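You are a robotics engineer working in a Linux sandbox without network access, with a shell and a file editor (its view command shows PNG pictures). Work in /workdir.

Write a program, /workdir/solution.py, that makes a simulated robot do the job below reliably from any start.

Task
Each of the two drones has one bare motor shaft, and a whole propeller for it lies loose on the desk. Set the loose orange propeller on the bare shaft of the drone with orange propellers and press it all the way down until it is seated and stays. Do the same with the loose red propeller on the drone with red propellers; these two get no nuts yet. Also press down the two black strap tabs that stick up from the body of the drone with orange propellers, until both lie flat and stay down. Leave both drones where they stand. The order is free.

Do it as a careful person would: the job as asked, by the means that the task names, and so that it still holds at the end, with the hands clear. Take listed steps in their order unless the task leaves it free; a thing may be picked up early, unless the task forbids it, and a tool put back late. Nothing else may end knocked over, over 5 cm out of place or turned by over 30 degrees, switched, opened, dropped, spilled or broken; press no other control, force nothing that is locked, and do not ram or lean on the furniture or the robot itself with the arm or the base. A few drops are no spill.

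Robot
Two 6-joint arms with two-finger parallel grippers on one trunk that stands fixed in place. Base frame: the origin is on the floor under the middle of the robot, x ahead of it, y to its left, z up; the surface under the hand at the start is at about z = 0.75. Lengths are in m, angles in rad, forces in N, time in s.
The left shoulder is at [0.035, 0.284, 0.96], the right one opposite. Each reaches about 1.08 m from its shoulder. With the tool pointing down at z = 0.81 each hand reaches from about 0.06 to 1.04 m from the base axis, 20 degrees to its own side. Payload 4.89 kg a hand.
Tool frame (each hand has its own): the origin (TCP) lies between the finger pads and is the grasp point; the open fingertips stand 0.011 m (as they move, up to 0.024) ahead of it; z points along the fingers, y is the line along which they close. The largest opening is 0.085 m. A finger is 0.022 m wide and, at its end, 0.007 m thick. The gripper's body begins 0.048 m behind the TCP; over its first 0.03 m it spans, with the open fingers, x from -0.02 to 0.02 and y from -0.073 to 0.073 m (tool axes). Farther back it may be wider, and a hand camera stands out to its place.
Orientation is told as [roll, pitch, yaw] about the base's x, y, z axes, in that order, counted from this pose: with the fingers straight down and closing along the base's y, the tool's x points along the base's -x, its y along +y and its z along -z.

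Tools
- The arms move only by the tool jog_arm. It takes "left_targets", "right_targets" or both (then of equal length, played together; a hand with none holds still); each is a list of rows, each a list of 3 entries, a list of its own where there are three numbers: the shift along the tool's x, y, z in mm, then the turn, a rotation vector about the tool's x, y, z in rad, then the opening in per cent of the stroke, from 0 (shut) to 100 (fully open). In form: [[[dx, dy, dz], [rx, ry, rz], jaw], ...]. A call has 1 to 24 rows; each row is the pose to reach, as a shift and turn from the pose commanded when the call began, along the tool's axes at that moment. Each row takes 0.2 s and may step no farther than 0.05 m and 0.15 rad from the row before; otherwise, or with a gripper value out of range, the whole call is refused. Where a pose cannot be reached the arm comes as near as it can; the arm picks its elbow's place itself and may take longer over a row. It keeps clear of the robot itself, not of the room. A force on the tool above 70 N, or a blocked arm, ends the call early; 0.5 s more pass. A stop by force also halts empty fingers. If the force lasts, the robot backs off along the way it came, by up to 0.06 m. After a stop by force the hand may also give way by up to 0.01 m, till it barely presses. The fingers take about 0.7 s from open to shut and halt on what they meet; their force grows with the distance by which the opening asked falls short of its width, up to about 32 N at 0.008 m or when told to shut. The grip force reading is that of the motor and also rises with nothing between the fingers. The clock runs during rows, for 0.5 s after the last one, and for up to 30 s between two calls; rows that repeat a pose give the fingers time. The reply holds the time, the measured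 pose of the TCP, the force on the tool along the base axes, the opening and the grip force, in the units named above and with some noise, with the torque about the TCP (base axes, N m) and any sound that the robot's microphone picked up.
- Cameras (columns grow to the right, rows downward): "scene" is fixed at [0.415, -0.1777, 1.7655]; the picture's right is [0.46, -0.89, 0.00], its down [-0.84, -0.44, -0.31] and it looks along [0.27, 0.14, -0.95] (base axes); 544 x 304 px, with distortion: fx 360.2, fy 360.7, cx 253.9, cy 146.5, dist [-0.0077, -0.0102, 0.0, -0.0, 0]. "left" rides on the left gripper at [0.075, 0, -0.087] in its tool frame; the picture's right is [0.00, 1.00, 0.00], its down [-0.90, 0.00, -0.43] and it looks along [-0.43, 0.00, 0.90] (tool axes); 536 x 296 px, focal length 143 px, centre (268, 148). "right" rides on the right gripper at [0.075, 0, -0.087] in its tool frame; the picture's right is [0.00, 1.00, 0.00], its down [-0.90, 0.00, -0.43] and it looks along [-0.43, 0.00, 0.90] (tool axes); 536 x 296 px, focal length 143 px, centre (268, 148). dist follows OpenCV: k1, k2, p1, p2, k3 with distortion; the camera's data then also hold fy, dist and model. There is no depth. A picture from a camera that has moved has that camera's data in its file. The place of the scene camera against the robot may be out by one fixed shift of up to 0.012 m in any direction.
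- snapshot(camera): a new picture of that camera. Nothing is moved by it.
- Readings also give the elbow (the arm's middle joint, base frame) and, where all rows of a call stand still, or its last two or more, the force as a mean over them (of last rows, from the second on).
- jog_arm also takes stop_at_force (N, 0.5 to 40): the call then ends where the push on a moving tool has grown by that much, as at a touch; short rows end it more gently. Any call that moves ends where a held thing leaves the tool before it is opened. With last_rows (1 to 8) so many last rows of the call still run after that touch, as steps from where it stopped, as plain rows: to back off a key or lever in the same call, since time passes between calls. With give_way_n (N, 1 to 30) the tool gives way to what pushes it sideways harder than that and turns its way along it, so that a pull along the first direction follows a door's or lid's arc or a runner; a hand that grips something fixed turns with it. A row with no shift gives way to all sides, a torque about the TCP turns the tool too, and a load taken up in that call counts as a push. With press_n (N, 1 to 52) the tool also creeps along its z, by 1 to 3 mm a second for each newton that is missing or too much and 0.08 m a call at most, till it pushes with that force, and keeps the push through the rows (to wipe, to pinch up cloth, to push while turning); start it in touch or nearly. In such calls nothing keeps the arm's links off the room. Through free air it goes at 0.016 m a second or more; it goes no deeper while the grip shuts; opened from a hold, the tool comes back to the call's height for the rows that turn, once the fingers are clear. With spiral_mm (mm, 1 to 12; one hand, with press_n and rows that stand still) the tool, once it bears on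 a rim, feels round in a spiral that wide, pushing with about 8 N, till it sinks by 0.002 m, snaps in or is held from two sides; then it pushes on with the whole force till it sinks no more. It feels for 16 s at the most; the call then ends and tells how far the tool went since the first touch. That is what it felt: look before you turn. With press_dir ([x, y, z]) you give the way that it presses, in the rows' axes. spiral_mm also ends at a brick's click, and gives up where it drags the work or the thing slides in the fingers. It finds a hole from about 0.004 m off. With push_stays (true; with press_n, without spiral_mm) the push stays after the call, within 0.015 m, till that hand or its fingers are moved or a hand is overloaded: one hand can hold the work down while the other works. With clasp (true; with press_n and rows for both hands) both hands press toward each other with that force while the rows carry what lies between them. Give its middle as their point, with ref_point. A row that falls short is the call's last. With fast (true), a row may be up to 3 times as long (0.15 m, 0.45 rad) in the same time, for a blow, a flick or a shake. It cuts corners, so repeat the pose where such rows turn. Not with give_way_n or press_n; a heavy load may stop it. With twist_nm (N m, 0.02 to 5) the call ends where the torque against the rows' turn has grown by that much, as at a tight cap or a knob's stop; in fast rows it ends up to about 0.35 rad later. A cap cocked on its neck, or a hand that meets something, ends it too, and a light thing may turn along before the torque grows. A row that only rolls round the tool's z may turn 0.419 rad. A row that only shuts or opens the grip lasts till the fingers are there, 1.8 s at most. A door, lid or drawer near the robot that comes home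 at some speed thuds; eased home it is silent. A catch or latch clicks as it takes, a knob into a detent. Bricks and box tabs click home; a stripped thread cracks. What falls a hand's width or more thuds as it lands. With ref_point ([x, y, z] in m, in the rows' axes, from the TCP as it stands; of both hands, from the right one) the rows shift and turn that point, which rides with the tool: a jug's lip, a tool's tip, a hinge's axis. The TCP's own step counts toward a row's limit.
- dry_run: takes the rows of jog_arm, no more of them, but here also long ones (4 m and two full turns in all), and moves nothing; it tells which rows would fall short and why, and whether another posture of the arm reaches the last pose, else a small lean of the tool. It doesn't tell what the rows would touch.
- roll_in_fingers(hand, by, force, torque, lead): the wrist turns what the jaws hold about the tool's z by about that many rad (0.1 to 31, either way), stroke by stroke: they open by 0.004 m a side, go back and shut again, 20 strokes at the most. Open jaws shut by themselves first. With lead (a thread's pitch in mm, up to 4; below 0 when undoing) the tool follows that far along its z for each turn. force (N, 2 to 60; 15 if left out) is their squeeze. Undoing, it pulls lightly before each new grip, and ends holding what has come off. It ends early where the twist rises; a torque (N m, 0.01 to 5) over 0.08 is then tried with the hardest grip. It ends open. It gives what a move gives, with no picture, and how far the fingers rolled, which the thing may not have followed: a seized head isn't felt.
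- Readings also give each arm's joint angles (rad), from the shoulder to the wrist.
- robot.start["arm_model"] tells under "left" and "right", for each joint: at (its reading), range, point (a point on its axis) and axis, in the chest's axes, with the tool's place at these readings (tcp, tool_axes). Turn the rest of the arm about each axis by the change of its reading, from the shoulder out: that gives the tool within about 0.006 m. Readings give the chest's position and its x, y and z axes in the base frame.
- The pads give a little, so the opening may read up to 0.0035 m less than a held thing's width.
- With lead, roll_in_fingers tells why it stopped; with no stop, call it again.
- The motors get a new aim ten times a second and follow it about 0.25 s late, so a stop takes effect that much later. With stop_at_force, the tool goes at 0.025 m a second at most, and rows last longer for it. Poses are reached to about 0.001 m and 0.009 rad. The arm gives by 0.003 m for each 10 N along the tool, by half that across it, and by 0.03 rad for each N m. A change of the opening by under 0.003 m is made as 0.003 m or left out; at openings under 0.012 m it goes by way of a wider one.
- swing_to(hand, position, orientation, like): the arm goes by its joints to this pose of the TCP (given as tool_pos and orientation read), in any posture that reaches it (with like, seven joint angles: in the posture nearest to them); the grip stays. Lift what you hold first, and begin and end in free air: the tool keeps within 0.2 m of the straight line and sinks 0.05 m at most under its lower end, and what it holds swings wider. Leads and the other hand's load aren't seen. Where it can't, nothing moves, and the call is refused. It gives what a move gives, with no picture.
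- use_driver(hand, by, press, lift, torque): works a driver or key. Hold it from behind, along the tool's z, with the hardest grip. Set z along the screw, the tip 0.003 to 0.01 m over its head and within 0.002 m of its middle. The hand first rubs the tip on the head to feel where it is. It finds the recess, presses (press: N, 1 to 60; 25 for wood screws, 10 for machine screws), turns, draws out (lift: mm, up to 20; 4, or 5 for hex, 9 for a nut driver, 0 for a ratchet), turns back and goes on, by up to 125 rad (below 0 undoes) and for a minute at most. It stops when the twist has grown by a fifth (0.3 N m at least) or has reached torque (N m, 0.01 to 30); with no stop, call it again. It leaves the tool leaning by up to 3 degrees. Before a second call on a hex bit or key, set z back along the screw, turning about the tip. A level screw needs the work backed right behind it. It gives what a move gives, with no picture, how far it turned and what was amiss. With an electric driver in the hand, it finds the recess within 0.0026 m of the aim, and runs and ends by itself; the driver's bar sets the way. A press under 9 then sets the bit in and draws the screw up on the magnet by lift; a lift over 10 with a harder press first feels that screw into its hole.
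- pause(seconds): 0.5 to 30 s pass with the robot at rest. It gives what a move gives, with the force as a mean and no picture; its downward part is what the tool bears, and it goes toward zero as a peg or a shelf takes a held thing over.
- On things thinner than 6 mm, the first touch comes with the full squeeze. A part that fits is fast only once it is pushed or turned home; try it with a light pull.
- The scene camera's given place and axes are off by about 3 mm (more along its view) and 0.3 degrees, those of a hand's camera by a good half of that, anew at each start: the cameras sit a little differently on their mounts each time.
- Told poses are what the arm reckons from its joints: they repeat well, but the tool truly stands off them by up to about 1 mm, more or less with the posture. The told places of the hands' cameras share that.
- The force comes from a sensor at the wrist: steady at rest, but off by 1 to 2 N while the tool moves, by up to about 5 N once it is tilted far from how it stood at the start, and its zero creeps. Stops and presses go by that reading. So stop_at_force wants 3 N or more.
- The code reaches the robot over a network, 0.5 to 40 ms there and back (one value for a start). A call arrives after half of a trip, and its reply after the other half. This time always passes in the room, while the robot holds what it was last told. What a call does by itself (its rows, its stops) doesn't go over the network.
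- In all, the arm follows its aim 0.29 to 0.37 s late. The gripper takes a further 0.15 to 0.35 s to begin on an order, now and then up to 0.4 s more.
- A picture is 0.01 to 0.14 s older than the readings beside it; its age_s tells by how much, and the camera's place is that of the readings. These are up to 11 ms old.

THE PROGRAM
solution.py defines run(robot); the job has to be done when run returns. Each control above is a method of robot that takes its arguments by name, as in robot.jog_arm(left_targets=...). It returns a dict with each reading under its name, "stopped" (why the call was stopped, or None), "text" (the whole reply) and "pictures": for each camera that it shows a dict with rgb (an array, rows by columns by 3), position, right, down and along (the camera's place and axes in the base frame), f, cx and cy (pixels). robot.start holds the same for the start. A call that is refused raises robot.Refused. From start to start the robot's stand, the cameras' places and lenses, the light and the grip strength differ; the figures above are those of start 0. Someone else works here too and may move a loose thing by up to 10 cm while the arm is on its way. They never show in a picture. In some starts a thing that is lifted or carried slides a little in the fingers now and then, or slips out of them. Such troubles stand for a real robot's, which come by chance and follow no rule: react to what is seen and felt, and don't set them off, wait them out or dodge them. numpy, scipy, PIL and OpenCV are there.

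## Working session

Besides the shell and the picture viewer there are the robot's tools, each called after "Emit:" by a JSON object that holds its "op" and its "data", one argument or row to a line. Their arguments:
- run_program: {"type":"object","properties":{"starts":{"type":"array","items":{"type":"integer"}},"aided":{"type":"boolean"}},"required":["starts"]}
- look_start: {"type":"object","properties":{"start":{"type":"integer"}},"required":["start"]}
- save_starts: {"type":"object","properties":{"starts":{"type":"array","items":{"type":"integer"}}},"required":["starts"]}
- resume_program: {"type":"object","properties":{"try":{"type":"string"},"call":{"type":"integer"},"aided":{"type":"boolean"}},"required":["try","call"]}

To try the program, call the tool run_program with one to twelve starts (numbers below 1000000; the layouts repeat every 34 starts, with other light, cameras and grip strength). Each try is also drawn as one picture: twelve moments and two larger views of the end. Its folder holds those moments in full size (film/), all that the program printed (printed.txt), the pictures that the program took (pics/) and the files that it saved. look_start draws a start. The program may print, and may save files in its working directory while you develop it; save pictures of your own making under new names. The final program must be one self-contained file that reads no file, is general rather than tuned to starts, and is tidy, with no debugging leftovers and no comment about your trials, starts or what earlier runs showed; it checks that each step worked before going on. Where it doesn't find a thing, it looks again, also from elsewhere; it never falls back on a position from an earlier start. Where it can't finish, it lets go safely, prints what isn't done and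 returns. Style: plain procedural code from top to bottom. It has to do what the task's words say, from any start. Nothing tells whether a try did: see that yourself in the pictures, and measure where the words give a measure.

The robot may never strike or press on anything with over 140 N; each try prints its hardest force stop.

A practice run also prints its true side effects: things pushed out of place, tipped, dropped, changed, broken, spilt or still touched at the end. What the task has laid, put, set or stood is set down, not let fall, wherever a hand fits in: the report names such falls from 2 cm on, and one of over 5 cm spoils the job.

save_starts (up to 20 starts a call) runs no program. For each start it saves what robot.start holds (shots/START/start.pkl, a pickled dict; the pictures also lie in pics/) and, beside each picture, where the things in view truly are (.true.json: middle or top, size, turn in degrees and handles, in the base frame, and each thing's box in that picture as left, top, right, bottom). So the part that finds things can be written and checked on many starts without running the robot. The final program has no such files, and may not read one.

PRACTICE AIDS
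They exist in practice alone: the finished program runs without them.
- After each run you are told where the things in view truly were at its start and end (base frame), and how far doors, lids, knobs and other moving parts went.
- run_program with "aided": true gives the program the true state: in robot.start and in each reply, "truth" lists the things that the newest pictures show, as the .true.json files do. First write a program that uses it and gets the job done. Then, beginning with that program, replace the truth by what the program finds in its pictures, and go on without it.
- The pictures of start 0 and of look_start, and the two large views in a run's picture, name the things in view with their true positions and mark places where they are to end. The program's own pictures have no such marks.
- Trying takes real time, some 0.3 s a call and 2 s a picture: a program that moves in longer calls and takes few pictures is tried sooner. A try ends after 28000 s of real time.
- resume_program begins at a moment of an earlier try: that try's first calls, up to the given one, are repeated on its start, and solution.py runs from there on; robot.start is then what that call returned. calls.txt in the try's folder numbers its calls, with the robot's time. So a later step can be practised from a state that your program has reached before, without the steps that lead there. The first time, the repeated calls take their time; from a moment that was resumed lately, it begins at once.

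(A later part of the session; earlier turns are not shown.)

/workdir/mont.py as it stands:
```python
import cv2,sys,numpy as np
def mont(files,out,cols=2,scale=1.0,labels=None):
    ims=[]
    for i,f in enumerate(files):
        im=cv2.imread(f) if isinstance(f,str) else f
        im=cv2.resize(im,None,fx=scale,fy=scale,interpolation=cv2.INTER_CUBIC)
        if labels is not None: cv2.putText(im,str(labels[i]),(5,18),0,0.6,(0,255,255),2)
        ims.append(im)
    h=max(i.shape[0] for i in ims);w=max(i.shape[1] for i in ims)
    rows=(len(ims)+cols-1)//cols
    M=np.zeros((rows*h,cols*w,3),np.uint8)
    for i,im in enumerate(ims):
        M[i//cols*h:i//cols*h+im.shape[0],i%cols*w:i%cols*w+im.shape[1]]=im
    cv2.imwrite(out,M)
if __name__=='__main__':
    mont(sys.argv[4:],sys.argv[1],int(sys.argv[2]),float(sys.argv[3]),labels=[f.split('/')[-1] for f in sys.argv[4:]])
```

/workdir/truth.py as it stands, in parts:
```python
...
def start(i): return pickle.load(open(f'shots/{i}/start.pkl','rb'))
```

```bash
cd /workdir; cat > base.py <<'E'
import numpy as np, cv2, pickle
from scipy.spatial.transform import Rotation as Rot
DOWN = np.diag([-1.0, 1.0, -1.0])
S = {}
LOG = []
def axes(yaw=0.0, pitch=0.0, roll=0.0):
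    return Rot.from_euler('xyz', [roll, pitch, yaw]).as_matrix() @ DOWN
def pose(h):
    r = S['r']
    return np.array(r[h + '_tool_pos']), Rot.from_euler('xyz', r[h + '_orientation']).as_matrix() @ DOWN
def begin(robot):
    S['robot'] = robot; S['r'] = robot.start
    S['jaw'] = {h: min(100.0, robot.start[h + '_grip_width'] / 0.00085) for h in ('left', 'right')}
def note(r, tag=''):
    if 'left_tool_pos' in r: S['r'] = r
    return r
def show(h, tag=''):
    r = S['r']
    print(tag, 't', r['clock'], r[h+'_tool_pos'], r[h+'_orientation'], 'F', r[h+'_force'], 'T', r[h+'_ft_torque'], 'w', r[h+'_grip_width'], r[h+'_grip_force'], r['stopped'], [l for l in r['text'].split('\n') if not l.startswith(('left_','right_','chest','clock'))])
def move(h, p=None, R=None, jaw=None, step=0.04, hold=1, **kw):
    p0, R0 = pose(h)
    p = p0 if p is None else np.array(p, float); R = R0 if R is None else R
    if jaw is not None: S['jaw'][h] = jaw
    d = R0.T @ (p - p0); w = Rot.from_matrix(R0.T @ R).as_rotvec()
    n = max(1, int(np.ceil(max(np.linalg.norm(d) / step, np.linalg.norm(w) / 0.14))))
    if n + hold > 24:
        k = 20 / n
        move(h, p0 + k * (p - p0), R0 @ Rot.from_rotvec(k * w).as_matrix(), step=step, hold=0, **kw)
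        if S['r']['stopped']: return S['r']
        return move(h, p, R, step=step, hold=hold, **kw)
    rows = [[(d * 1000 * min(i, n) / n).tolist(), (w * min(i, n) / n).tolist(), float(S['jaw'][h])] for i in range(1, n + hold + 1)]
    return note(S['robot'].jog_arm(**{h + '_targets': rows}, **kw))
def snap(cam, tag=''):
    r = S['robot'].snapshot(camera=cam)
    note(r)
    pic = r['pictures'][cam]
    LOG.append(dict(tag=tag, cam=cam, pic=pic, truth=r.get('truth'), r={k: v for k, v in S['r'].items() if k not in ('pictures', 'truth')}))
    return pic
def save():
    pickle.dump(LOG, open('log.pkl', 'wb'))
E
cat > e1.py <<'E'
def run(robot):
    begin(robot)
    print(robot.start.get('truth'))
    r = move('right', [0.75, -0.446, 0.86], axes())
    print(r.keys(), r['pictures'].keys(), r['text'])
    snap('right', 'prop hi')
    print(S['r'].keys())
    move('right', [0.75, -0.446, 0.785], axes()); show('right'); snap('right', 'prop lo')
    move('right', [0.80, -0.446, 0.785], axes()); show('right'); snap('right', 'prop lo under')
    move('right', [0.80, -0.446, 0.80], axes(0,-0.5)); show('right'); snap('right', 'prop tilt')
    move('right', [0.75, -0.446, 0.88], axes())
    move('right', [0.745, -0.255, 0.88], axes()); snap('right', 'motor hi')
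    move('right', [0.745, -0.255, 0.82], axes()); snap('right', 'motor lo')
    move('right', [0.745, -0.255, 0.82], axes(0,-0.6)); snap('right', 'motor tilt')
    move('right', [0.745, -0.255, 0.90], axes())
    move('right', [0.85, -0.19, 0.90], axes()); snap('right', 'tabs')
    move('right', [0.80, -0.19, 0.88], axes(0,-0.6)); snap('right', 'tabs tilt')
    move('right', [0.70, -0.40, 0.98], axes())
    move('left', [0.763, 0.321, 0.86], axes()); snap('left', 'prop hi')
    move('left', [0.763, 0.321, 0.782], axes()); snap('left', 'prop lo')
    move('left', [0.763, 0.321, 0.88], axes())
    move('left', [0.765, 0.159, 0.88], axes()); snap('left', 'motor hi')
    move('left', [0.765, 0.159, 0.82], axes()); snap('left', 'motor lo')
    move('left', [0.765, 0.159, 0.82], axes(0,-0.6)); snap('left', 'motor tilt')
    move('left', [0.765, 0.159, 0.92], axes())
    save()
E
cat base.py e1.py > solution.py
```

```text
(no output)
```

Emit:
{"op": "run_program", "data": {
  "starts": [0],
  "aided": true
}}

```text
start 0: the program ran to its end; ended at 34 s after 33 calls; force stops 0; side effects: none; picture: runs/003_start0/film.png
truly, at the start (base frame, m): amber drone nose port motor middle [0.745, -0.255, 0.776], turned to -0.0 degrees (shut 0.0, open 360.0); red drone nose starboard motor middle [0.765, 0.159, 0.776], turned to 0.0 degrees (shut 0.0, open 360.0); amber drone nose strap tab middle [0.839, -0.125, 0.808], turned to 70.0 degrees (shut 0.0, open 70.0); amber drone tail strap tab middle [0.864, -0.251, 0.817], turned to 70.0 degrees (shut 0.0, open 70.0); amber nose port propeller middle [0.75, -0.446, 0.757], turned -90.0 degrees; drone video goggles middle [0.793, -0.642, 0.801], turned -20.0 degrees; red drone nose strap tab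 middle [0.827, 0.097, 0.796], turned to -0.0 degrees (shut 0.0, open 70.0); red nose port propeller middle [0.74, -0.031, 0.786], turned -89.0 degrees; red drone nose battery strap middle [0.822, 0.072, 0.79], slid to -0.0 (shut -0.003, open 0.003); red drone nose port motor middle [0.736, -0.019, 0.775], turned to 0.3 degrees (shut 0.0, open 360.0); red nose starboard propeller middle [0.763, 0.321, 0.754], turned -90.0 degrees; red-propeller drone middle [0.817, 0.059, 0.777], turned -99.0 degrees; padded pouch middle [0.92, -0.427, 0.77]; amber tail port propeller middle [0.868, -0.271, 0.788], turned -90.0 degrees; amber drone tail port motor middle [0.877, -0.278, 0.776], turned to -0.0 degrees (shut 0.0, open 360.0); red drone tail battery strap middle [0.861, 0.04, 0.792], slid to -0.0 (shut -0.003, open 0.003)
truly, at the end (base frame, m): amber drone nose port motor middle [0.745, -0.255, 0.776], turned to -0.0 degrees (shut 0.0, open 360.0); red drone nose starboard motor middle [0.765, 0.159, 0.776], turned to 0.0 degrees (shut 0.0, open 360.0); amber drone nose strap tab middle [0.839, -0.125, 0.808], turned to 70.0 degrees (shut 0.0, open 70.0); amber drone tail strap tab middle [0.864, -0.251, 0.817], turned to 70.0 degrees (shut 0.0, open 70.0); red drone nose strap tab middle [0.827, 0.097, 0.796], turned to -0.0 degrees (shut 0.0, open 70.0); red drone nose battery strap middle [0.822, 0.072, 0.79], slid to -0.0 (shut -0.003, open 0.003); red-propeller drone middle [0.817, 0.059, 0.777], turned -99.0 degrees; red tail starboard propeller middle [0.894, 0.149, 0.786], turned -90.0 degrees; tied strap bundle middle [0.881, 0.196, 0.77], turned -88.0 degrees; red drone tail starboard motor middle [0.897, 0.137, 0.776], turned to -0.3 degrees (shut 0.0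, open 360.0); red drone tail battery strap middle [0.861, 0.04, 0.792], slid to -0.0 (shut -0.003, open 0.003); red drone tail strap tab middle [0.857, 0.015, 0.797], turned to -0.0 degrees (shut 0.0, open 70.0); red drone power socket middle [0.915, 0.049, 0.807], turned to 8.0 degrees (shut -15.0, open 45.0); propeller nut middle [0.736, -0.02, 0.793], turned -89.0 degrees; red drone power wires middle [0.904, 0.043, 0.788], turned to -0.0 degrees (shut -10.0, open 10.0); red nose port propeller middle [0.74, -0.031, 0.786], turned -89.0 degrees
truly, parts that move: amber drone nose port motor turns from 0 (shut) to 360 (open) degrees: -0 at the start, -0 to -0 on the way, -0 at the end; red drone nose starboard motor turns from 0 (shut) to 360 (open) degrees: 0 at the start, 0 to 0 on the way, 0 at the end; amber drone nose strap tab turns from 0 (shut) to 70 (open) degrees: 70 at the start, 70 to 70 on the way, 70 at the end; amber drone tail strap tab turns from 0 (shut) to 70 (open) degrees: 70 at the start, 70 to 70 on the way, 70 at the end; red drone nose strap tab turns from 0 (shut) to 70 (open) degrees: -0 at the start, -0 to -0 on the way, -0 at the end; red drone nose battery strap slides from -3 (shut) to 3 (open) mm: -0 at the start, -0 to -0 on the way, -0 at the end; red drone nose port motor turns from 0 (shut) to 360 (open) degrees: 0.3 at the start, 0.3 to 0.3 on the way, 0.3 at the end; amber drone tail port motor turns from 0 (shut) to 360 (open) degrees: -0 at the start, -0 to -0 on the way, -0 at the end
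, 0.776], 'moves': 'turns', 'axis': [0.0, 0.0, 1.0], 'pivot': [0.877, -0.278, 0.755], 'now': -0.0, 'shut_open': [0.0, 360.0]}, {'name': 'red drone tail battery strap', 'centre': [0.861, 0.04, 0.792], 'moves': 'slides', 'axis': [0.99, -0.16, 0.0], 'now': -0.0, 'shut_open': [-0.003, 0.003]}]
dict_keys(['stopped', 'text', 'clock', 'left_tool_pos', 'left_orientation', 'left_force', 'left_ft_torque', 'left_grip_width', 'left_grip_force', 'left_joint angles', 'left_elbow', 'right_tool_pos', 'right_orientation', 'right_force', 'right_ft_torque', 'right_grip_width', 'right_grip_force', 'right_joint angles', 'right_elbow', "right joints allow a turn about the tool's z of", 'chest position', 'chest axes', 'truth', 'pictures']) dict_keys([]) clock: 2.1
left_tool_pos: [0.5664, 0.1916, 1.0711]
left_orientation: [0.0, 0.001, 0.0]
left_force: [-0.7, 0.3, 0.4]
left_ft_torque: [-0.04, -0.11, 0.0]
left_grip_width: 0.0852
left_grip_force: 0.1
left_joint angles: [0.18, 0.126, 0.0, 1.62, 1.745, 1.571, 0.18]
left_elbow: [0.1111, 0.404, 1.3821]
right_tool_pos: [0.7502, -0.4451, 0.8599]
right_orientation: [0.0, 0.0, -0.002]
right_force: [0.5, -0.2, -0.7]
right_ft_torque: [0.03, 0.07, 0.0]
right_grip_width: 0.0852
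right_grip_force: 0.0
right_joint angles: [-0.232, 0.611, 0.0, 1.511, 2.124, 1.571, -0.23]
right_elbow: [0.2989, -0.469, 1.3081]
right joints allow a turn about the tool's z of: [3.142, -2.793]
chest position: [0.0001, -0.0001, 0.96]
chest axes: [[1.0, 0.0001, 0.0001], [-0.0001, 1.0, 0.0], [-0.0001, 0.0, 1.0]]
dict_keys(['stopped', 'text', 'clock', 'left_tool_pos', 'left_orientation', 'left_force', 'left_ft_torque', 'left_grip_width', 'left_grip_force', 'left_joint angles', 'left_elbow', 'right_tool_pos', 'right_orientation', 'right_force', 'right_ft_torque', 'right_grip_width', 'right_grip_force', 'right_joint angles', 'right_elbow', "right joints allow a turn about the tool's z of", 'chest position', 'chest axes', 'truth', 'pictures'])
 t 3.4 [0.7495, -0.4468, 0.7851] [0.0, 0.0, -0.002] F [0.8, -0.5, 0.3] T [0.07, 0.1, 0.03] w 0.0852 0.0 None ["right joints allow a turn about the tool's z of: [3.142, -2.793]"]
 t 4.7 [0.8004, -0.4452, 0.7846] [0.0, 0.0, 0.007] F [0.5, 0.0, -0.5] T [-0.01, 0.05, 0.01] w 0.0852 0.0 None ["right joints allow a turn about the tool's z of: [3.142, -2.793]"]
 t 6.5 [0.8004, -0.4459, 0.8007] [-0.002, -0.497, -0.002] F [0.6, -0.3, -0.2] T [0.05, 0.02, 0.06] w 0.0852 0.0 None ["right joints allow a turn about the tool's z of: [3.142, -2.793]"]
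```

```bash
cd /workdir; ls -R runs/003_start0 | head -80; cat runs/003_start0/calls.txt | cut -c1-200 | head -10; python3 -c "
from mont import *
import glob
fs=sorted(glob.glob('runs/003_start0/pics/*.png'));print(fs)
fs=[f for f in fs if '000_' not in f]
mont(fs[:6],'view/a.png',2,1.8,labels=[f[-13:] for f in fs[:6]])
mont(fs[6:],'view/b.png',2,1.8,labels=[f[-13:] for f in fs[6:]])
"
```

```text
runs/003_start0:
calls.txt
film
film.png
log.pkl
pics
printed.txt
solution.py

runs/003_start0/film:
00_0s.png
01_6s.png
02_6s.png
03_13s.png
04_13s.png
05_19s.png
06_19s.png
07_25s.png
08_25s.png
09_32s.png
10_32s.png
11_34s.png

runs/003_start0/pics:
000_left.json
000_left.png
000_right.json
000_right.png
000_scene.json
000_scene.png
002_right.json
002_right.png
004_right.json
004_right.png
006_right.json
006_right.png
009_right.json
009_right.png
012_right.json
012_right.png
014_right.json
014_right.png
017_right.json
017_right.png
020_right.json
020_right.png
023_right.json
023_right.png
026_left.json
026_left.png
029_left.json
029_left.png
032_left.json
032_left.png
034_left.json
034_left.png
037_left.json
037_left.png
1 2.1 s jog_arm
2 2.1 s snapshot
3 3.4 s jog_arm
4 3.5 s snapshot
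5 4.7 s jog_arm
6 4.8 s snapshot
7 6.5 s jog_arm
8 6.5 s snapshot
9 8.2 s jog_arm
10 10.1 s jog_arm
['runs/003_start0/pics/000_left.png', 'runs/003_start0/pics/000_right.png', 'runs/003_start0/pics/000_scene.png', 'runs/003_start0/pics/002_right.png', 'runs/003_start0/pics/004_right.png', 'runs/003_start0/pics/006_right.png', 'runs/003_start0/pics/009_right.png', 'runs/003_start0/pics/012_right.png', 'runs/003_start0/pics/014_right.png', 'runs/003_start0/pics/017_right.png', 'runs/003_start0/pics/020_right.png', 'runs/003_start0/pics/023_right.png', 'runs/003_start0/pics/026_left.png', 'runs/003_start0/pics/029_left.png', 'runs/003_start0/pics/032_left.png', 'runs/003_start0/pics/034_left.png', 'runs/003_start0/pics/037_left.png']
```

View /workdir/view/a.png

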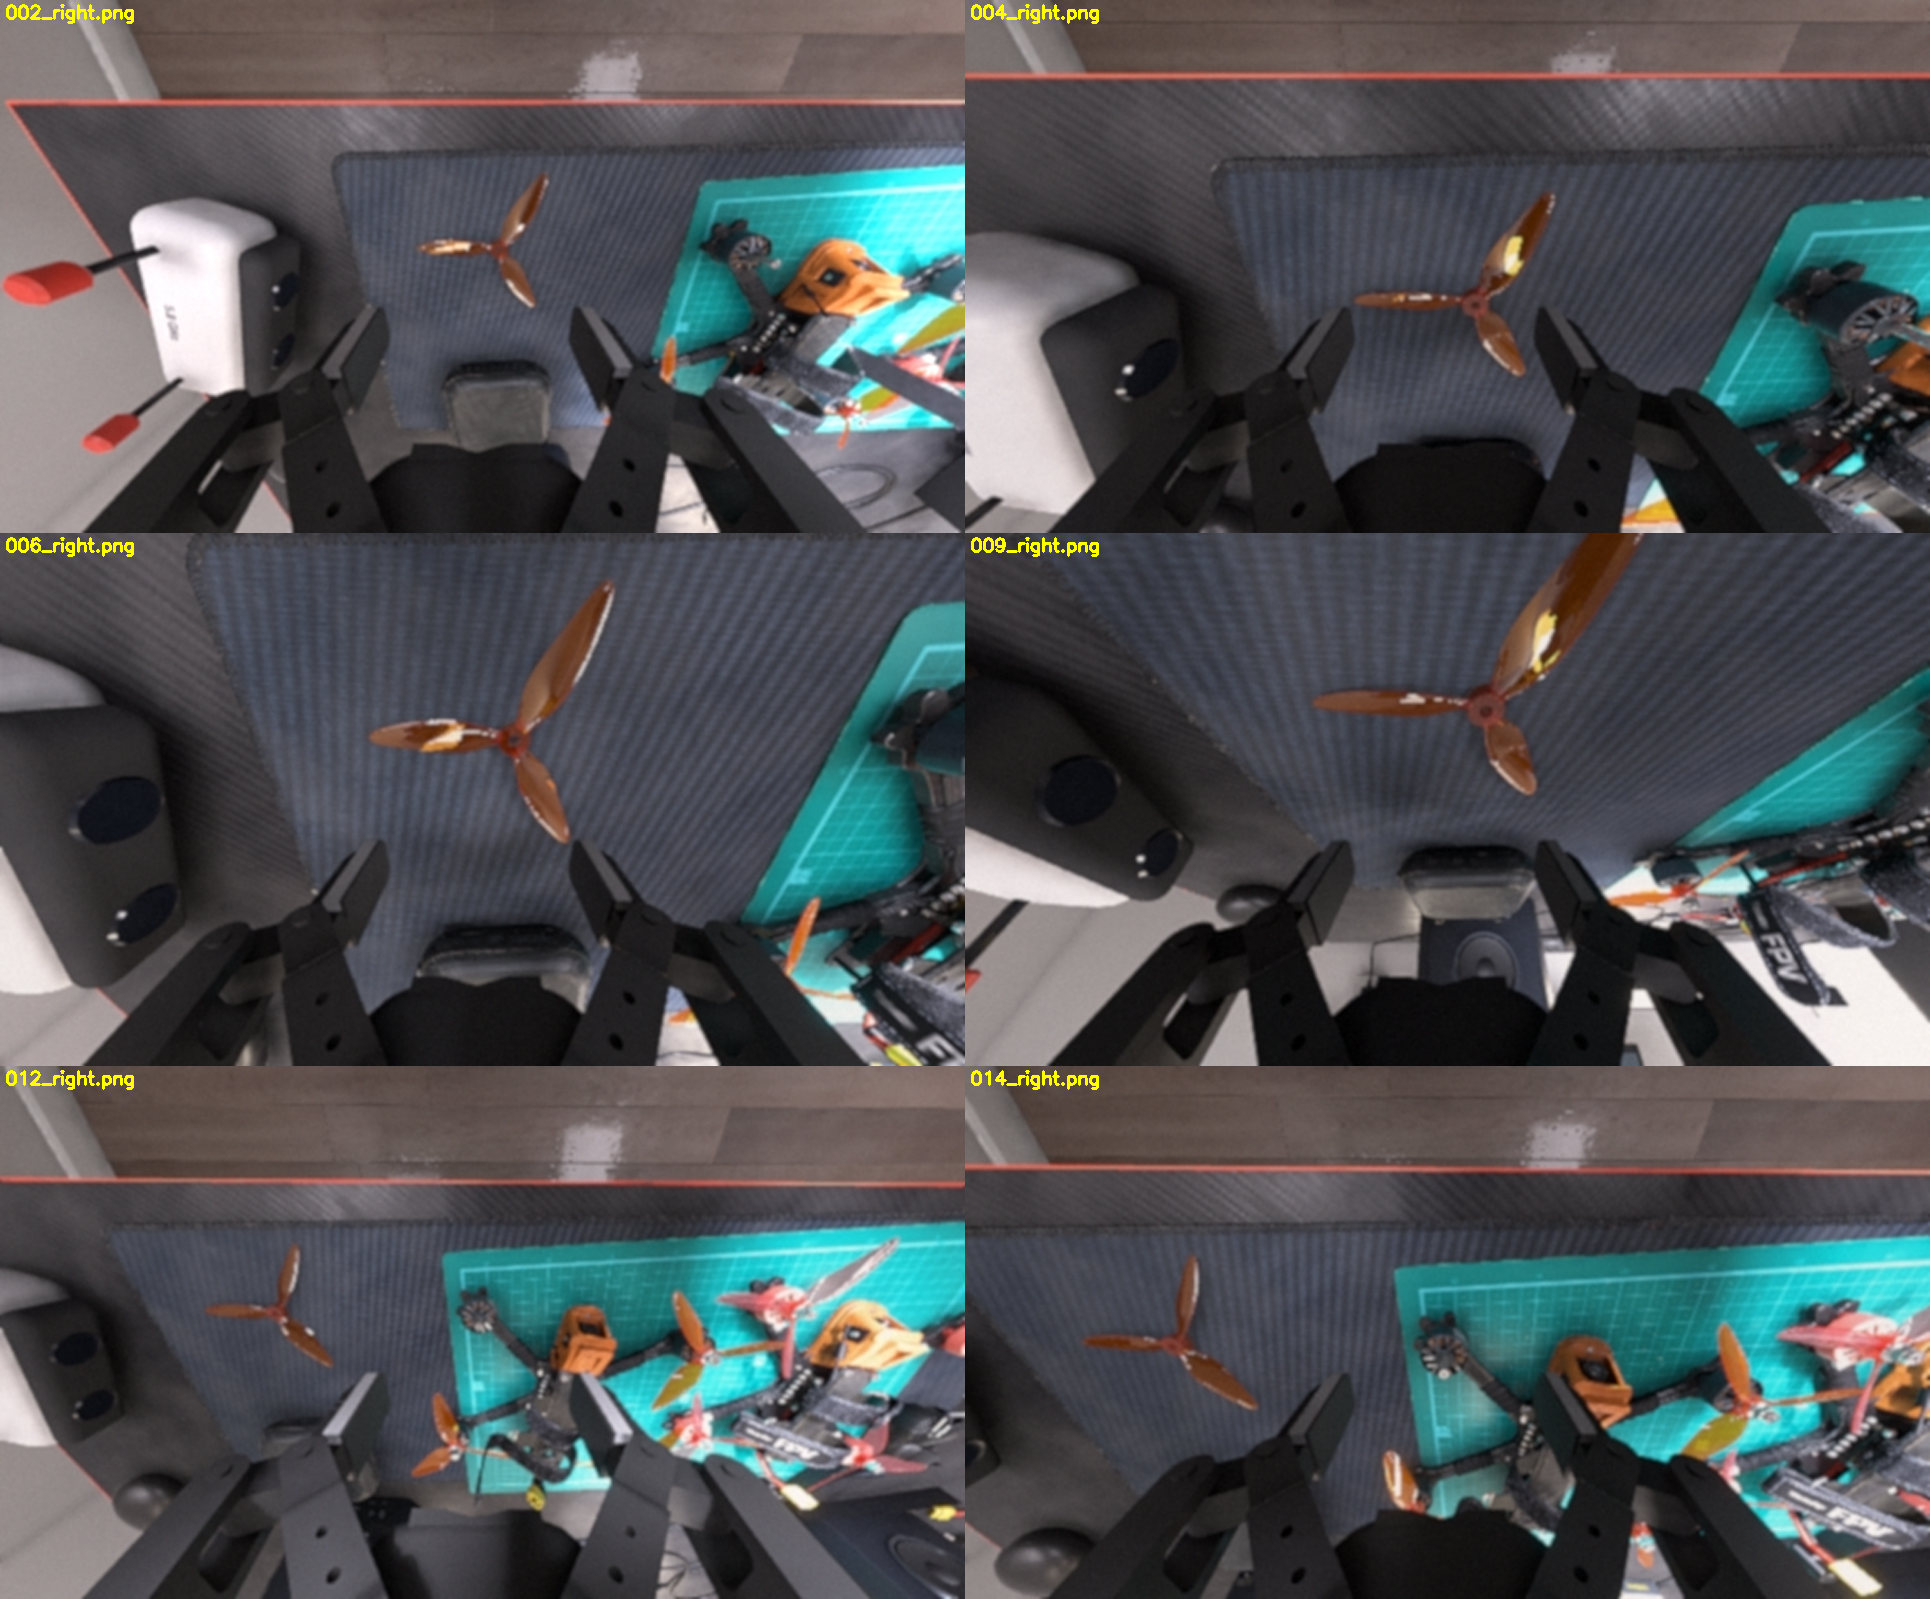

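View /workdir/view/b.png

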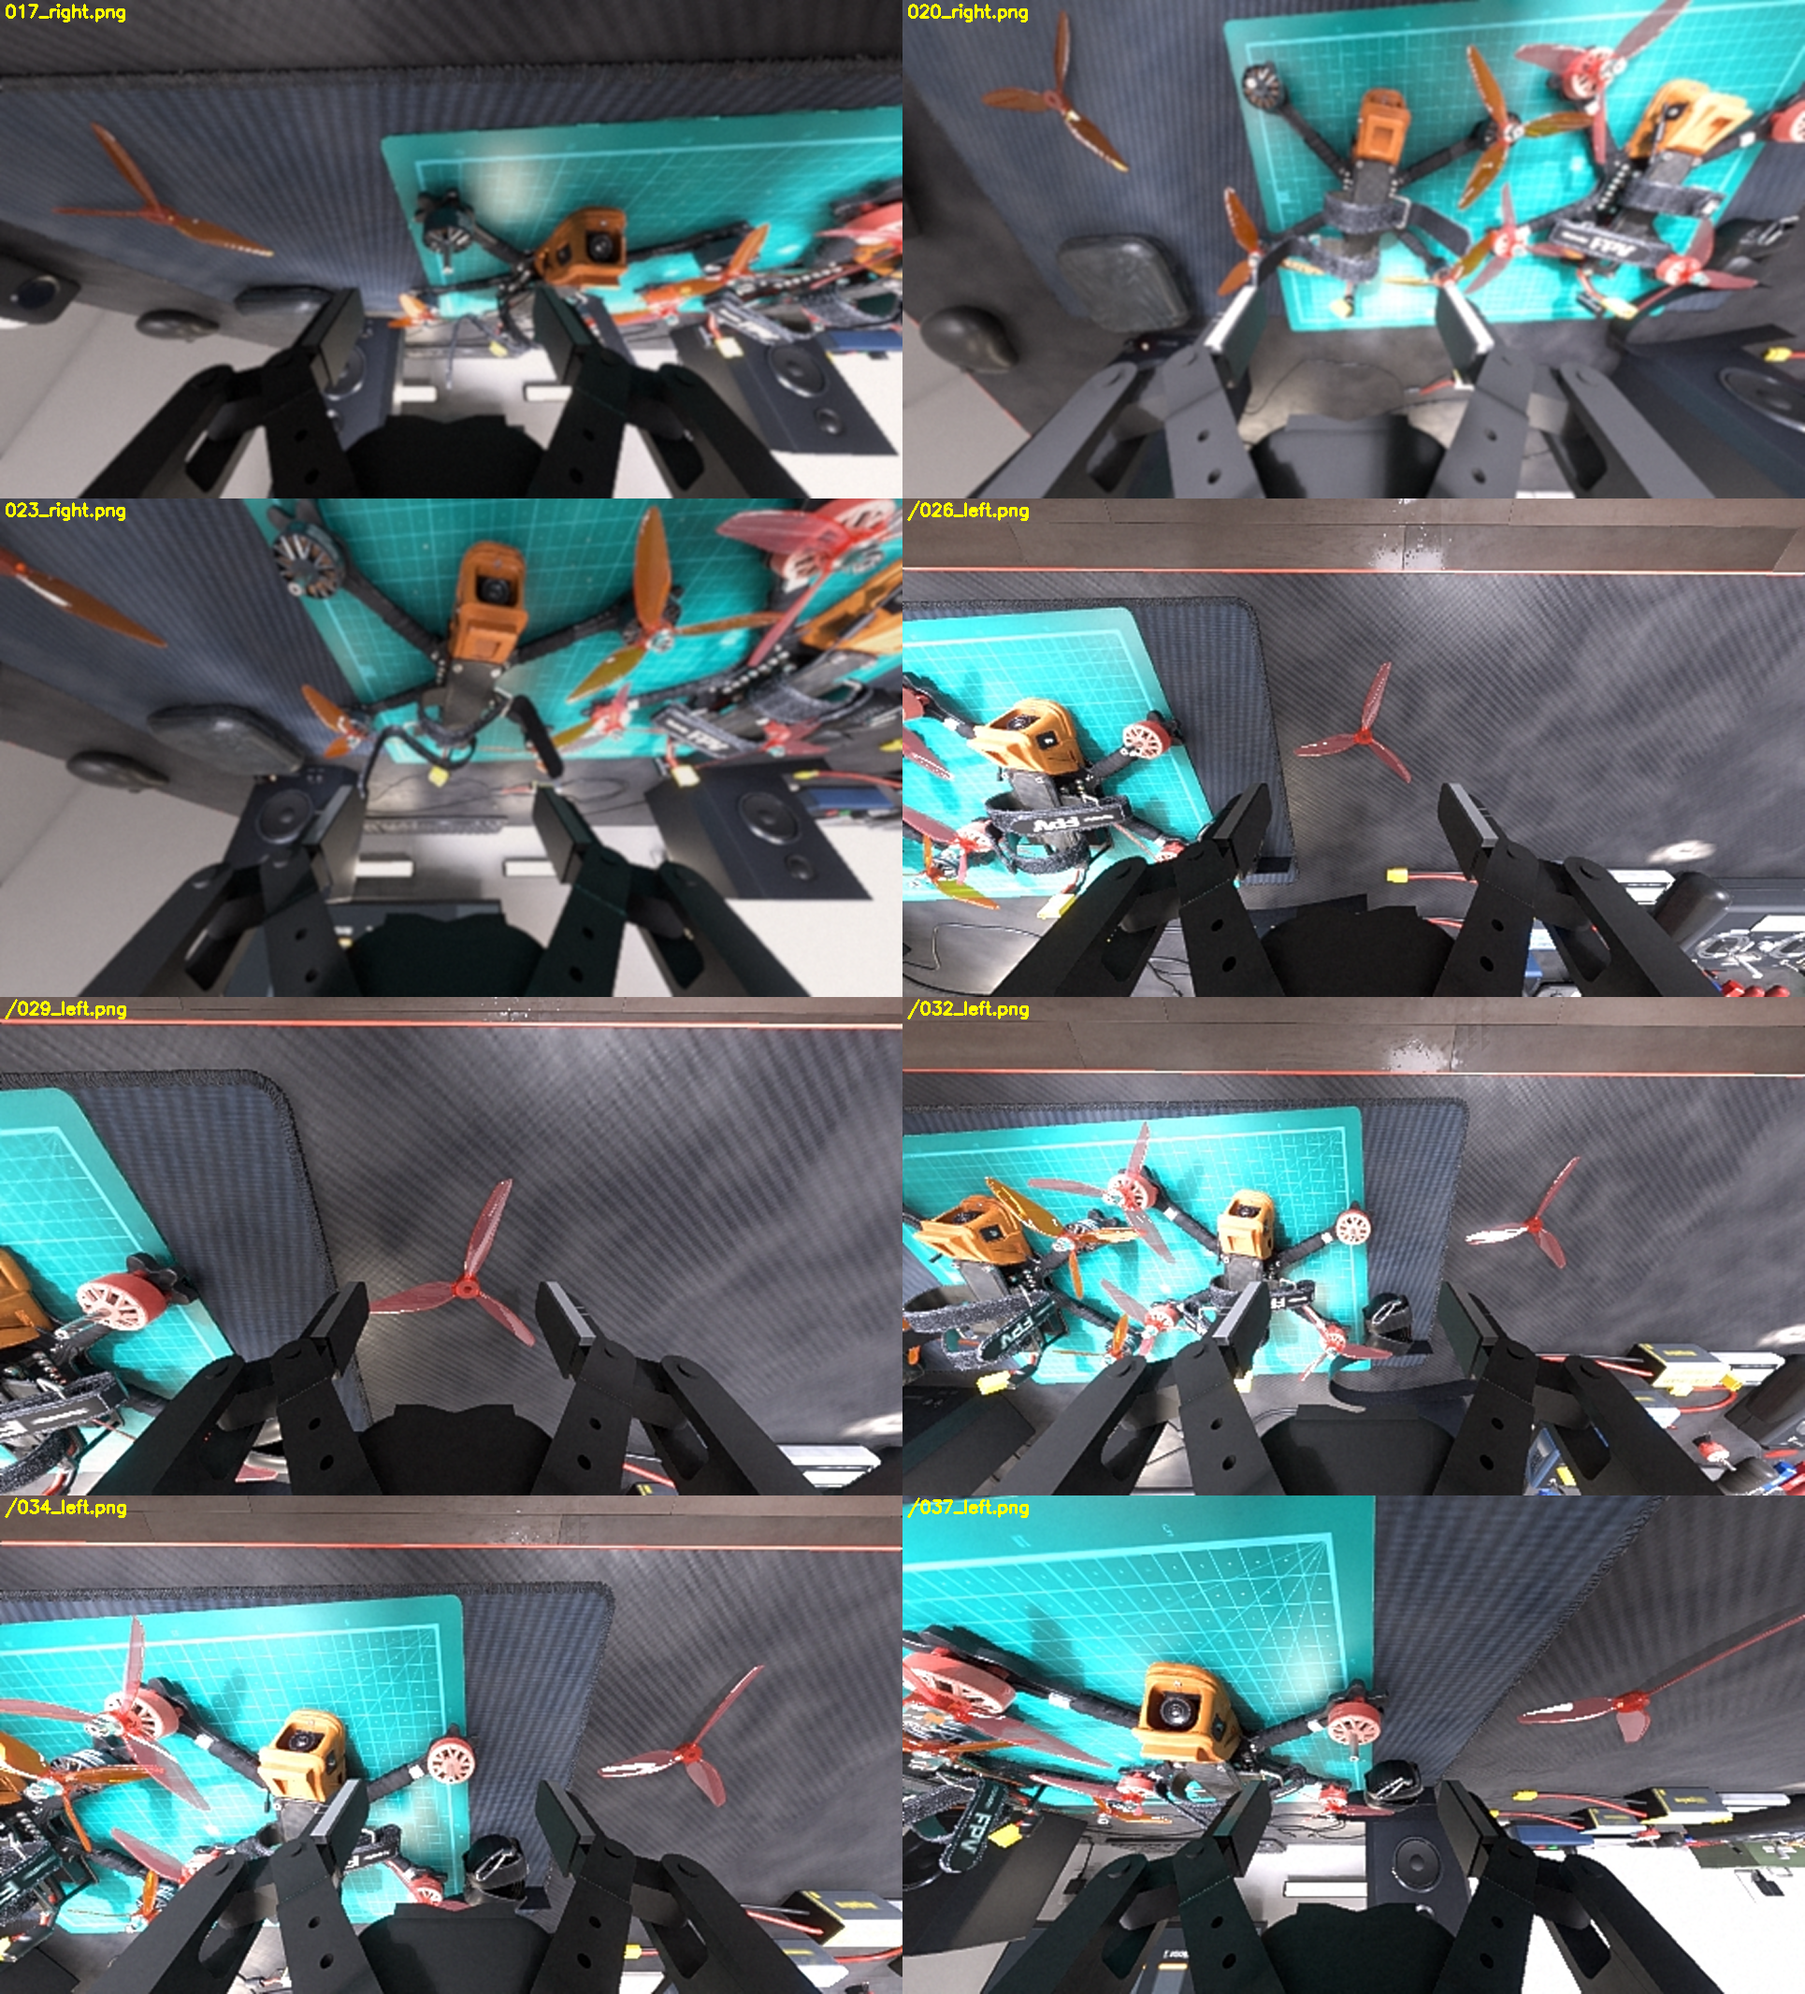

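View /workdir/runs/003_start0/film.png

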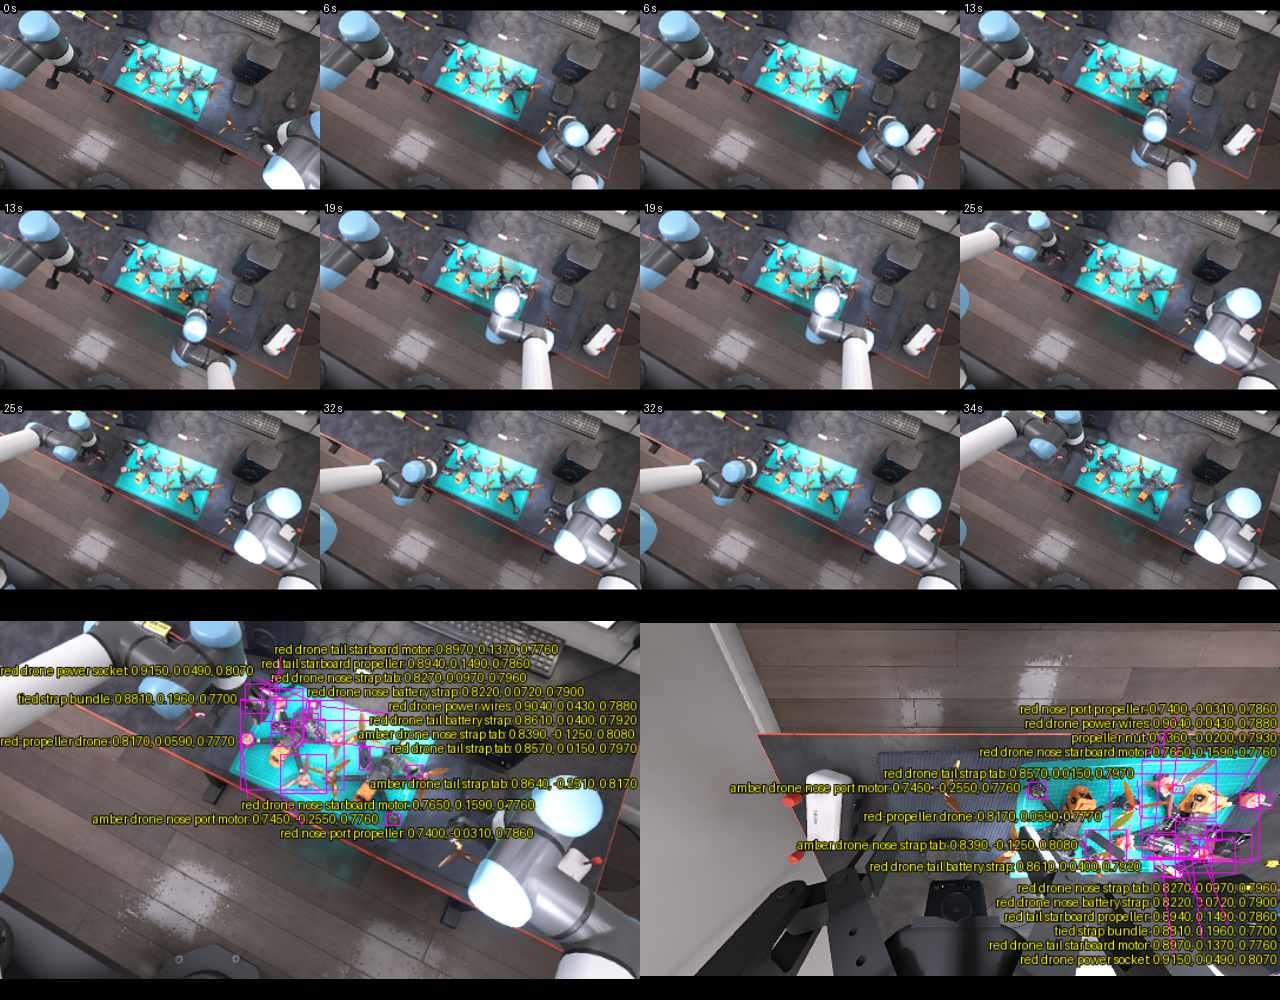

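```bash
cd /workdir; cat > geo.py <<'E'
import numpy as np, cv2, pickle
def project(pic, P):
    d = np.asarray(P, float) - pic['position']
    z = d @ pic['along']; x = d @ pic['right'] / z; y = d @ pic['down'] / z
    if 'dist' in pic:
        k1, k2, p1, p2, k3 = pic['dist']; r2 = x*x + y*y
        k = 1 + r2*(k1 + r2*(k2 + r2*k3)); x, y = x*k, y*k
    return np.stack([pic['cx'] + pic['f']*x, pic['cy'] + pic.get('fy', pic['f'])*y], -1)
def plane(pic, c, u, v, half, res, off=0.5):
    n = int(round(half/res)); a = np.arange(-n, n+1)*res
    P = np.array(c) + a[None,:,None]*np.array(u) + a[:,None,None]*np.array(v)
    uv = (project(pic, P)-off).astype(np.float32)
    return cv2.remap(pic['rgb'], uv[...,0], uv[...,1], cv2.INTER_CUBIC)
def top(pic, c, half, res):
    return plane(pic, c, [0,-1,0], [-1,0,0], half, res)
def grid(im, res, every):
    im = im.copy(); n = im.shape[0]//2; k = every/res
    for i in range(-int(n/k), int(n/k)+1):
        for j in range(-int(n/k), int(n/k)+1):
            cv2.circle(im, (int(round(n+i*k)), int(round(n+j*k))), 2 if i==0 and j==0 else 1, (255,255,0), -1)
    return im
def bgr(im): return np.ascontiguousarray(im[..., ::-1])
def log(run):
    import glob
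    return pickle.load(open(glob.glob(f'runs/{run:03d}_*/log.pkl')[0], 'rb'))
E
python3 -c "
from geo import *; from mont import mont
L=log(3)
ims=[]
for i,c in ((1,[.75,-.446,.760]),(2,[.75,-.446,.760]),(3,[.75,-.446,.760]),(10,[.763,.321,.757])):
    ims.append(bgr(grid(top(L[i]['pic'],c,.075,.00025),.00025,.01)))
mont(ims,'view/a.png',2,1)
"
```

```text
(no output)
```

View /workdir/view/a.png

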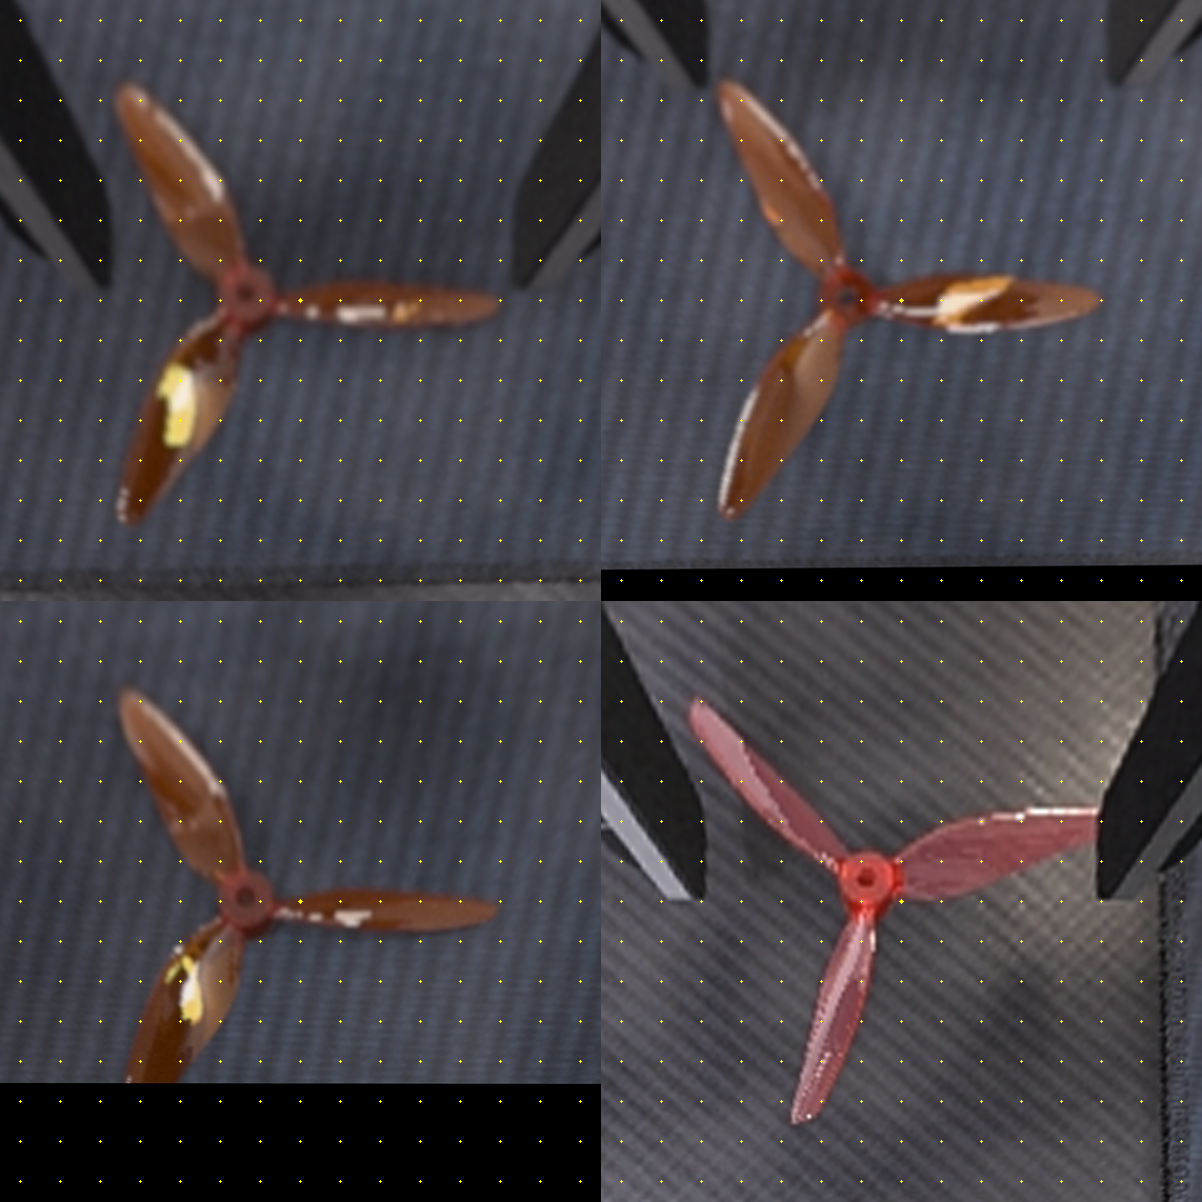

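```bash
cd /workdir; cat > e2.py <<'E'
def fine(h, p, R, n=3):
    for i in range(n):
        move(h, p, R, hold=2); q, Q = pose(h)
        print('  fine', ((q-p)*1000).round(2), Rot.from_matrix(R.T@Q).as_rotvec().round(4))
def run(robot):
    begin(robot)
    h='right'
    hub=np.array([0.750,-0.431,0.753]); R=axes(np.radians(30))
    move(h,[0.75,-0.50,0.82],R,jaw=15); move(h,[0.75,-0.50,0.785],R,hold=3); show(h); snap(h,'jaw15')
    move(h,[0.75,-0.52,0.785],R,hold=3)
    move(h,[0.75,-0.52,0.765],R,step=0.001,stop_at_force=4); show(h,'touch')
    move(h,[0.75,-0.52,0.81],R,jaw=30)
    p=hub-R[:,0]*0.009
    move(h,p+[0,0,0.05],R); 
    fine(h,p+[0,0,0.035],R); snap(h,'over')
    move(h,p+[0,0,0.0255],R,step=0.002,stop_at_force=5); show(h,'down'); snap(h,'down')
    move(h,jaw=0,hold=5); show(h,'shut'); snap(h,'shut')
    move(h,p+[0,0,0.08],R,step=0.01); show(h,'up'); snap(h,'up')
    move(h,[0.745,-0.255,0.85],R,step=0.02); show(h,'there'); snap(h,'there')
    save()
E
cat base.py e2.py > solution.py
```

```text
(no output)
```

Emit:
{"op": "run_program", "data": {
  "starts": [0],
  "aided": true
}}

```text
start 0: the program ran to its end; ended at 23 s after 19 calls; force stops 0; side effects: none; picture: runs/004_start0/film.png
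truly, at the start (base frame, m): amber drone nose port motor middle [0.745, -0.255, 0.776], turned to -0.0 degrees (shut 0.0, open 360.0); red drone nose starboard motor middle [0.765, 0.159, 0.776], turned to 0.0 degrees (shut 0.0, open 360.0); amber drone nose strap tab middle [0.839, -0.125, 0.808], turned to 70.0 degrees (shut 0.0, open 70.0); amber drone tail strap tab middle [0.864, -0.251, 0.817], turned to 70.0 degrees (shut 0.0, open 70.0); amber nose port propeller middle [0.75, -0.446, 0.757], turned -90.0 degrees; drone video goggles middle [0.793, -0.642, 0.801], turned -20.0 degrees; red drone nose strap tab middle [0.827, 0.097, 0.796], turned to -0.0 degrees (shut 0.0, open 70.0); red nose port propeller middle [0.74, -0.031, 0.786], turned -89.0 degrees; red drone nose battery strap middle [0.822, 0.072, 0.79], slid to -0.0 (shut -0.003, open 0.003); red drone nose port motor middle [0.736, -0.019, 0.775], turned to 0.3 degrees (shut 0.0, open 360.0); red nose starboard propeller middle [0.763, 0.321, 0.754], turned -90.0 degrees; red-propeller drone middle [0.817, 0.059, 0.777], turned -99.0 degrees; padded pouch middle [0.92, -0.427, 0.77]; amber tail port propeller middle [0.868, -0.271, 0.788], turned -90.0 degrees; amber drone tail port motor middle [0.877, -0.278, 0.776], turned to -0.0 degrees (shut 0.0, open 360.0); red drone tail battery strap middle [0.861, 0.04, 0.792], slid to -0.0 (shut -0.003, open 0.003)
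truly, at the end (base frame, m): amber drone nose port motor middle [0.745, -0.255, 0.776], turned to -0.0 degrees (shut 0.0, open 360.0); red drone nose starboard motor middle [0.765, 0.159, 0.776], turned to 0.0 degrees (shut 0.0, open 360.0); amber drone nose strap tab middle [0.839, -0.125, 0.808], turned to 70.0 degrees (shut 0.0, open 70.0); amber drone tail strap tab middle [0.864, -0.251, 0.817], turned to 70.0 degrees (shut 0.0, open 70.0); amber drone nose battery strap middle [0.831, -0.18, 0.797], slid to -0.0 (shut -0.003, open 0.003); amber-propeller drone middle [0.825, -0.176, 0.777], turned -99.0 degrees; amber tail port propeller middle [0.868, -0.271, 0.788], turned -90.0 degrees; amber drone tail battery strap middle [0.873, -0.196, 0.797], slid to -0.0 (shut -0.003, open 0.003); desk pad middle [0.825, -0.147, 0.751], turned -89.0 degrees; amber drone power wires middle [0.91, -0.191, 0.787], turned to -0.0 degrees (shut -10.0, open 10.0); propeller nut middle [0.773, -0.074, 0.795], turned -90.0 degrees; amber nose starboard propeller middle [0.777, -0.062, 0.788], turned -90.0 degrees; amber drone nose starboard motor middle [0.773, -0.074, 0.776], turned to -0.1 degrees (shut 0.0, open 360.0); amber nose port propeller middle [0.751, -0.446, 0.757], turned -86.0 degrees; amber tail starboard propeller middle [0.907, -0.111, 0.788], turned -90.0 degrees; amber drone tail starboard motor middle [0.906, -0.097, 0.776], turned to -0.0 degrees (shut 0.0, open 360.0)
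truly, parts that move: amber drone nose port motor turns from 0 (shut) to 360 (open) degrees: -0 at the start, -0 to -0 on the way, -0 at the end; red drone nose starboard motor turns from 0 (shut) to 360 (open) degrees: 0 at the start, 0 to 0 on the way, 0 at the end; amber drone nose strap tab turns from 0 (shut) to 70 (open) degrees: 70 at the start, 70 to 70 on the way, 70 at the end; amber drone tail strap tab turns from 0 (shut) to 70 (open) degrees: 70 at the start, 70 to 70 on the way, 70 at the end; red drone nose strap tab turns from 0 (shut) to 70 (open) degrees: -0 at the start, -0 to -0 on the way, -0 at the end; red drone nose battery strap slides from -3 (shut) to 3 (open) mm: -0 at the start, -0 to -0 on the way, -0 at the end; red drone nose port motor turns from 0 (shut) to 360 (open) degrees: 0.3 at the start, 0.3 to 0.3 on the way, 0.3 at the end; amber drone tail port motor turns from 0 (shut) to 360 (open) degrees: -0 at the start, -0 to -0 on the way, -0 at the end
 t 3.8 [0.7501, -0.5007, 0.7851] [-0.002, 0.0, 0.518] F [0.3, 0.3, 0.1] T [-0.04, 0.04, 0.02] w 0.0132 0.1 None ["right joints allow a turn about the tool's z of: [3.84, -2.094]"]
touch t 8.1 [0.7502, -0.5196, 0.777] [-0.002, 0.0, 0.527] F [0.3, 0.1, 1.0] T [0.01, 0.03, 0.02] w 0.0132 0.1 stopped in row 11 (right hand): the force on the tool changed by as much as was asked; the commanded pose now lies on the row's line, as far along as the tool got ["right joints allow a turn about the tool's z of: [3.84, -2.094]", "stopped in row 11 (right hand): the force on the tool changed by as much as was asked; the commanded pose now lies on the row's line, as far along as the tool got"]
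  fine [ 0.61 -0.8  -0.6 ] [ 0.002  -0.     -0.0034]
  fine [ 0.01  0.   -0.5 ] [0.002  0.     0.0056]
  fine [0.21 0.   0.6 ] [-0.005   0.     -0.0024]
down t 17.1 [0.7579, -0.4265, 0.7834] [0.005, 0.0, 0.526] F [0.9, 0.5, 1.0] T [-0.03, 0.12, 0.02] w 0.0252 0.3 stopped in row 7 (right hand): the force on the tool changed by as much as was asked; the commanded pose now lies on the row's line, as far along as the tool got ["right joints allow a turn about the tool's z of: [3.665, -2.269]", "stopped in row 7 (right hand): the force on the tool changed by as much as was asked; the commanded pose now lies on the row's line, as far along as the tool got"]
shut t 19.6 [0.7578, -0.4264, 0.7843] [0.005, 0.0, 0.526] F [0.0, -0.1, 0.9] T [0.01, 0.07, 0.01] w 0.0 21.4 None ["right joints allow a turn about the tool's z of: [3.665, -2.269]"]
up t 20.6 [0.7577, -0.4264, 0.8054] [0.005, -0.002, 0.526] F [-0.1, -1.0, -0.2] T [0.15, -0.02, 0.01] w 0.0 24.3 stopped in row 3 (right hand): the held thing left the tool; the commanded pose is now the measured one ["right joints allow a turn about the tool's z of: [3.665, -2.269]", 'stopped in row 3 (right hand): the held thing left the tool; the commanded pose is now the measured one']
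there t 23.4 [0.7454, -0.2547, 0.8499] [0.002, 0.0, 0.525] F [1.0, -0.1, 0.0] T [0.03, 0.13, 0.02] w 0.0 24.9 None ["right joints allow a turn about the tool's z of: [3.491, -2.443]"]
```

```bash
cd /workdir; cat > crop.py <<'E'
import sys; from geo import *; from mont import mont
def crops(L, box=(208,110,328,210), s=5, cols=3, out='view/a.png', idx=None):
    ims=[];labs=[]
    for i,e in enumerate(L):
        if idx is not None and i not in idx: continue
        ims.append(bgr(e['pic']['rgb'][box[1]:box[3],box[0]:box[2]])); labs.append(f"{i} {e['tag']}")
    mont(ims,out,cols,s,labels=labs)
if __name__=='__main__':
    crops(log(int(sys.argv[1])), idx=eval(sys.argv[2]) if len(sys.argv)>2 else None, s=4)
E
python3 crop.py 4
```

```text
(no output)
```

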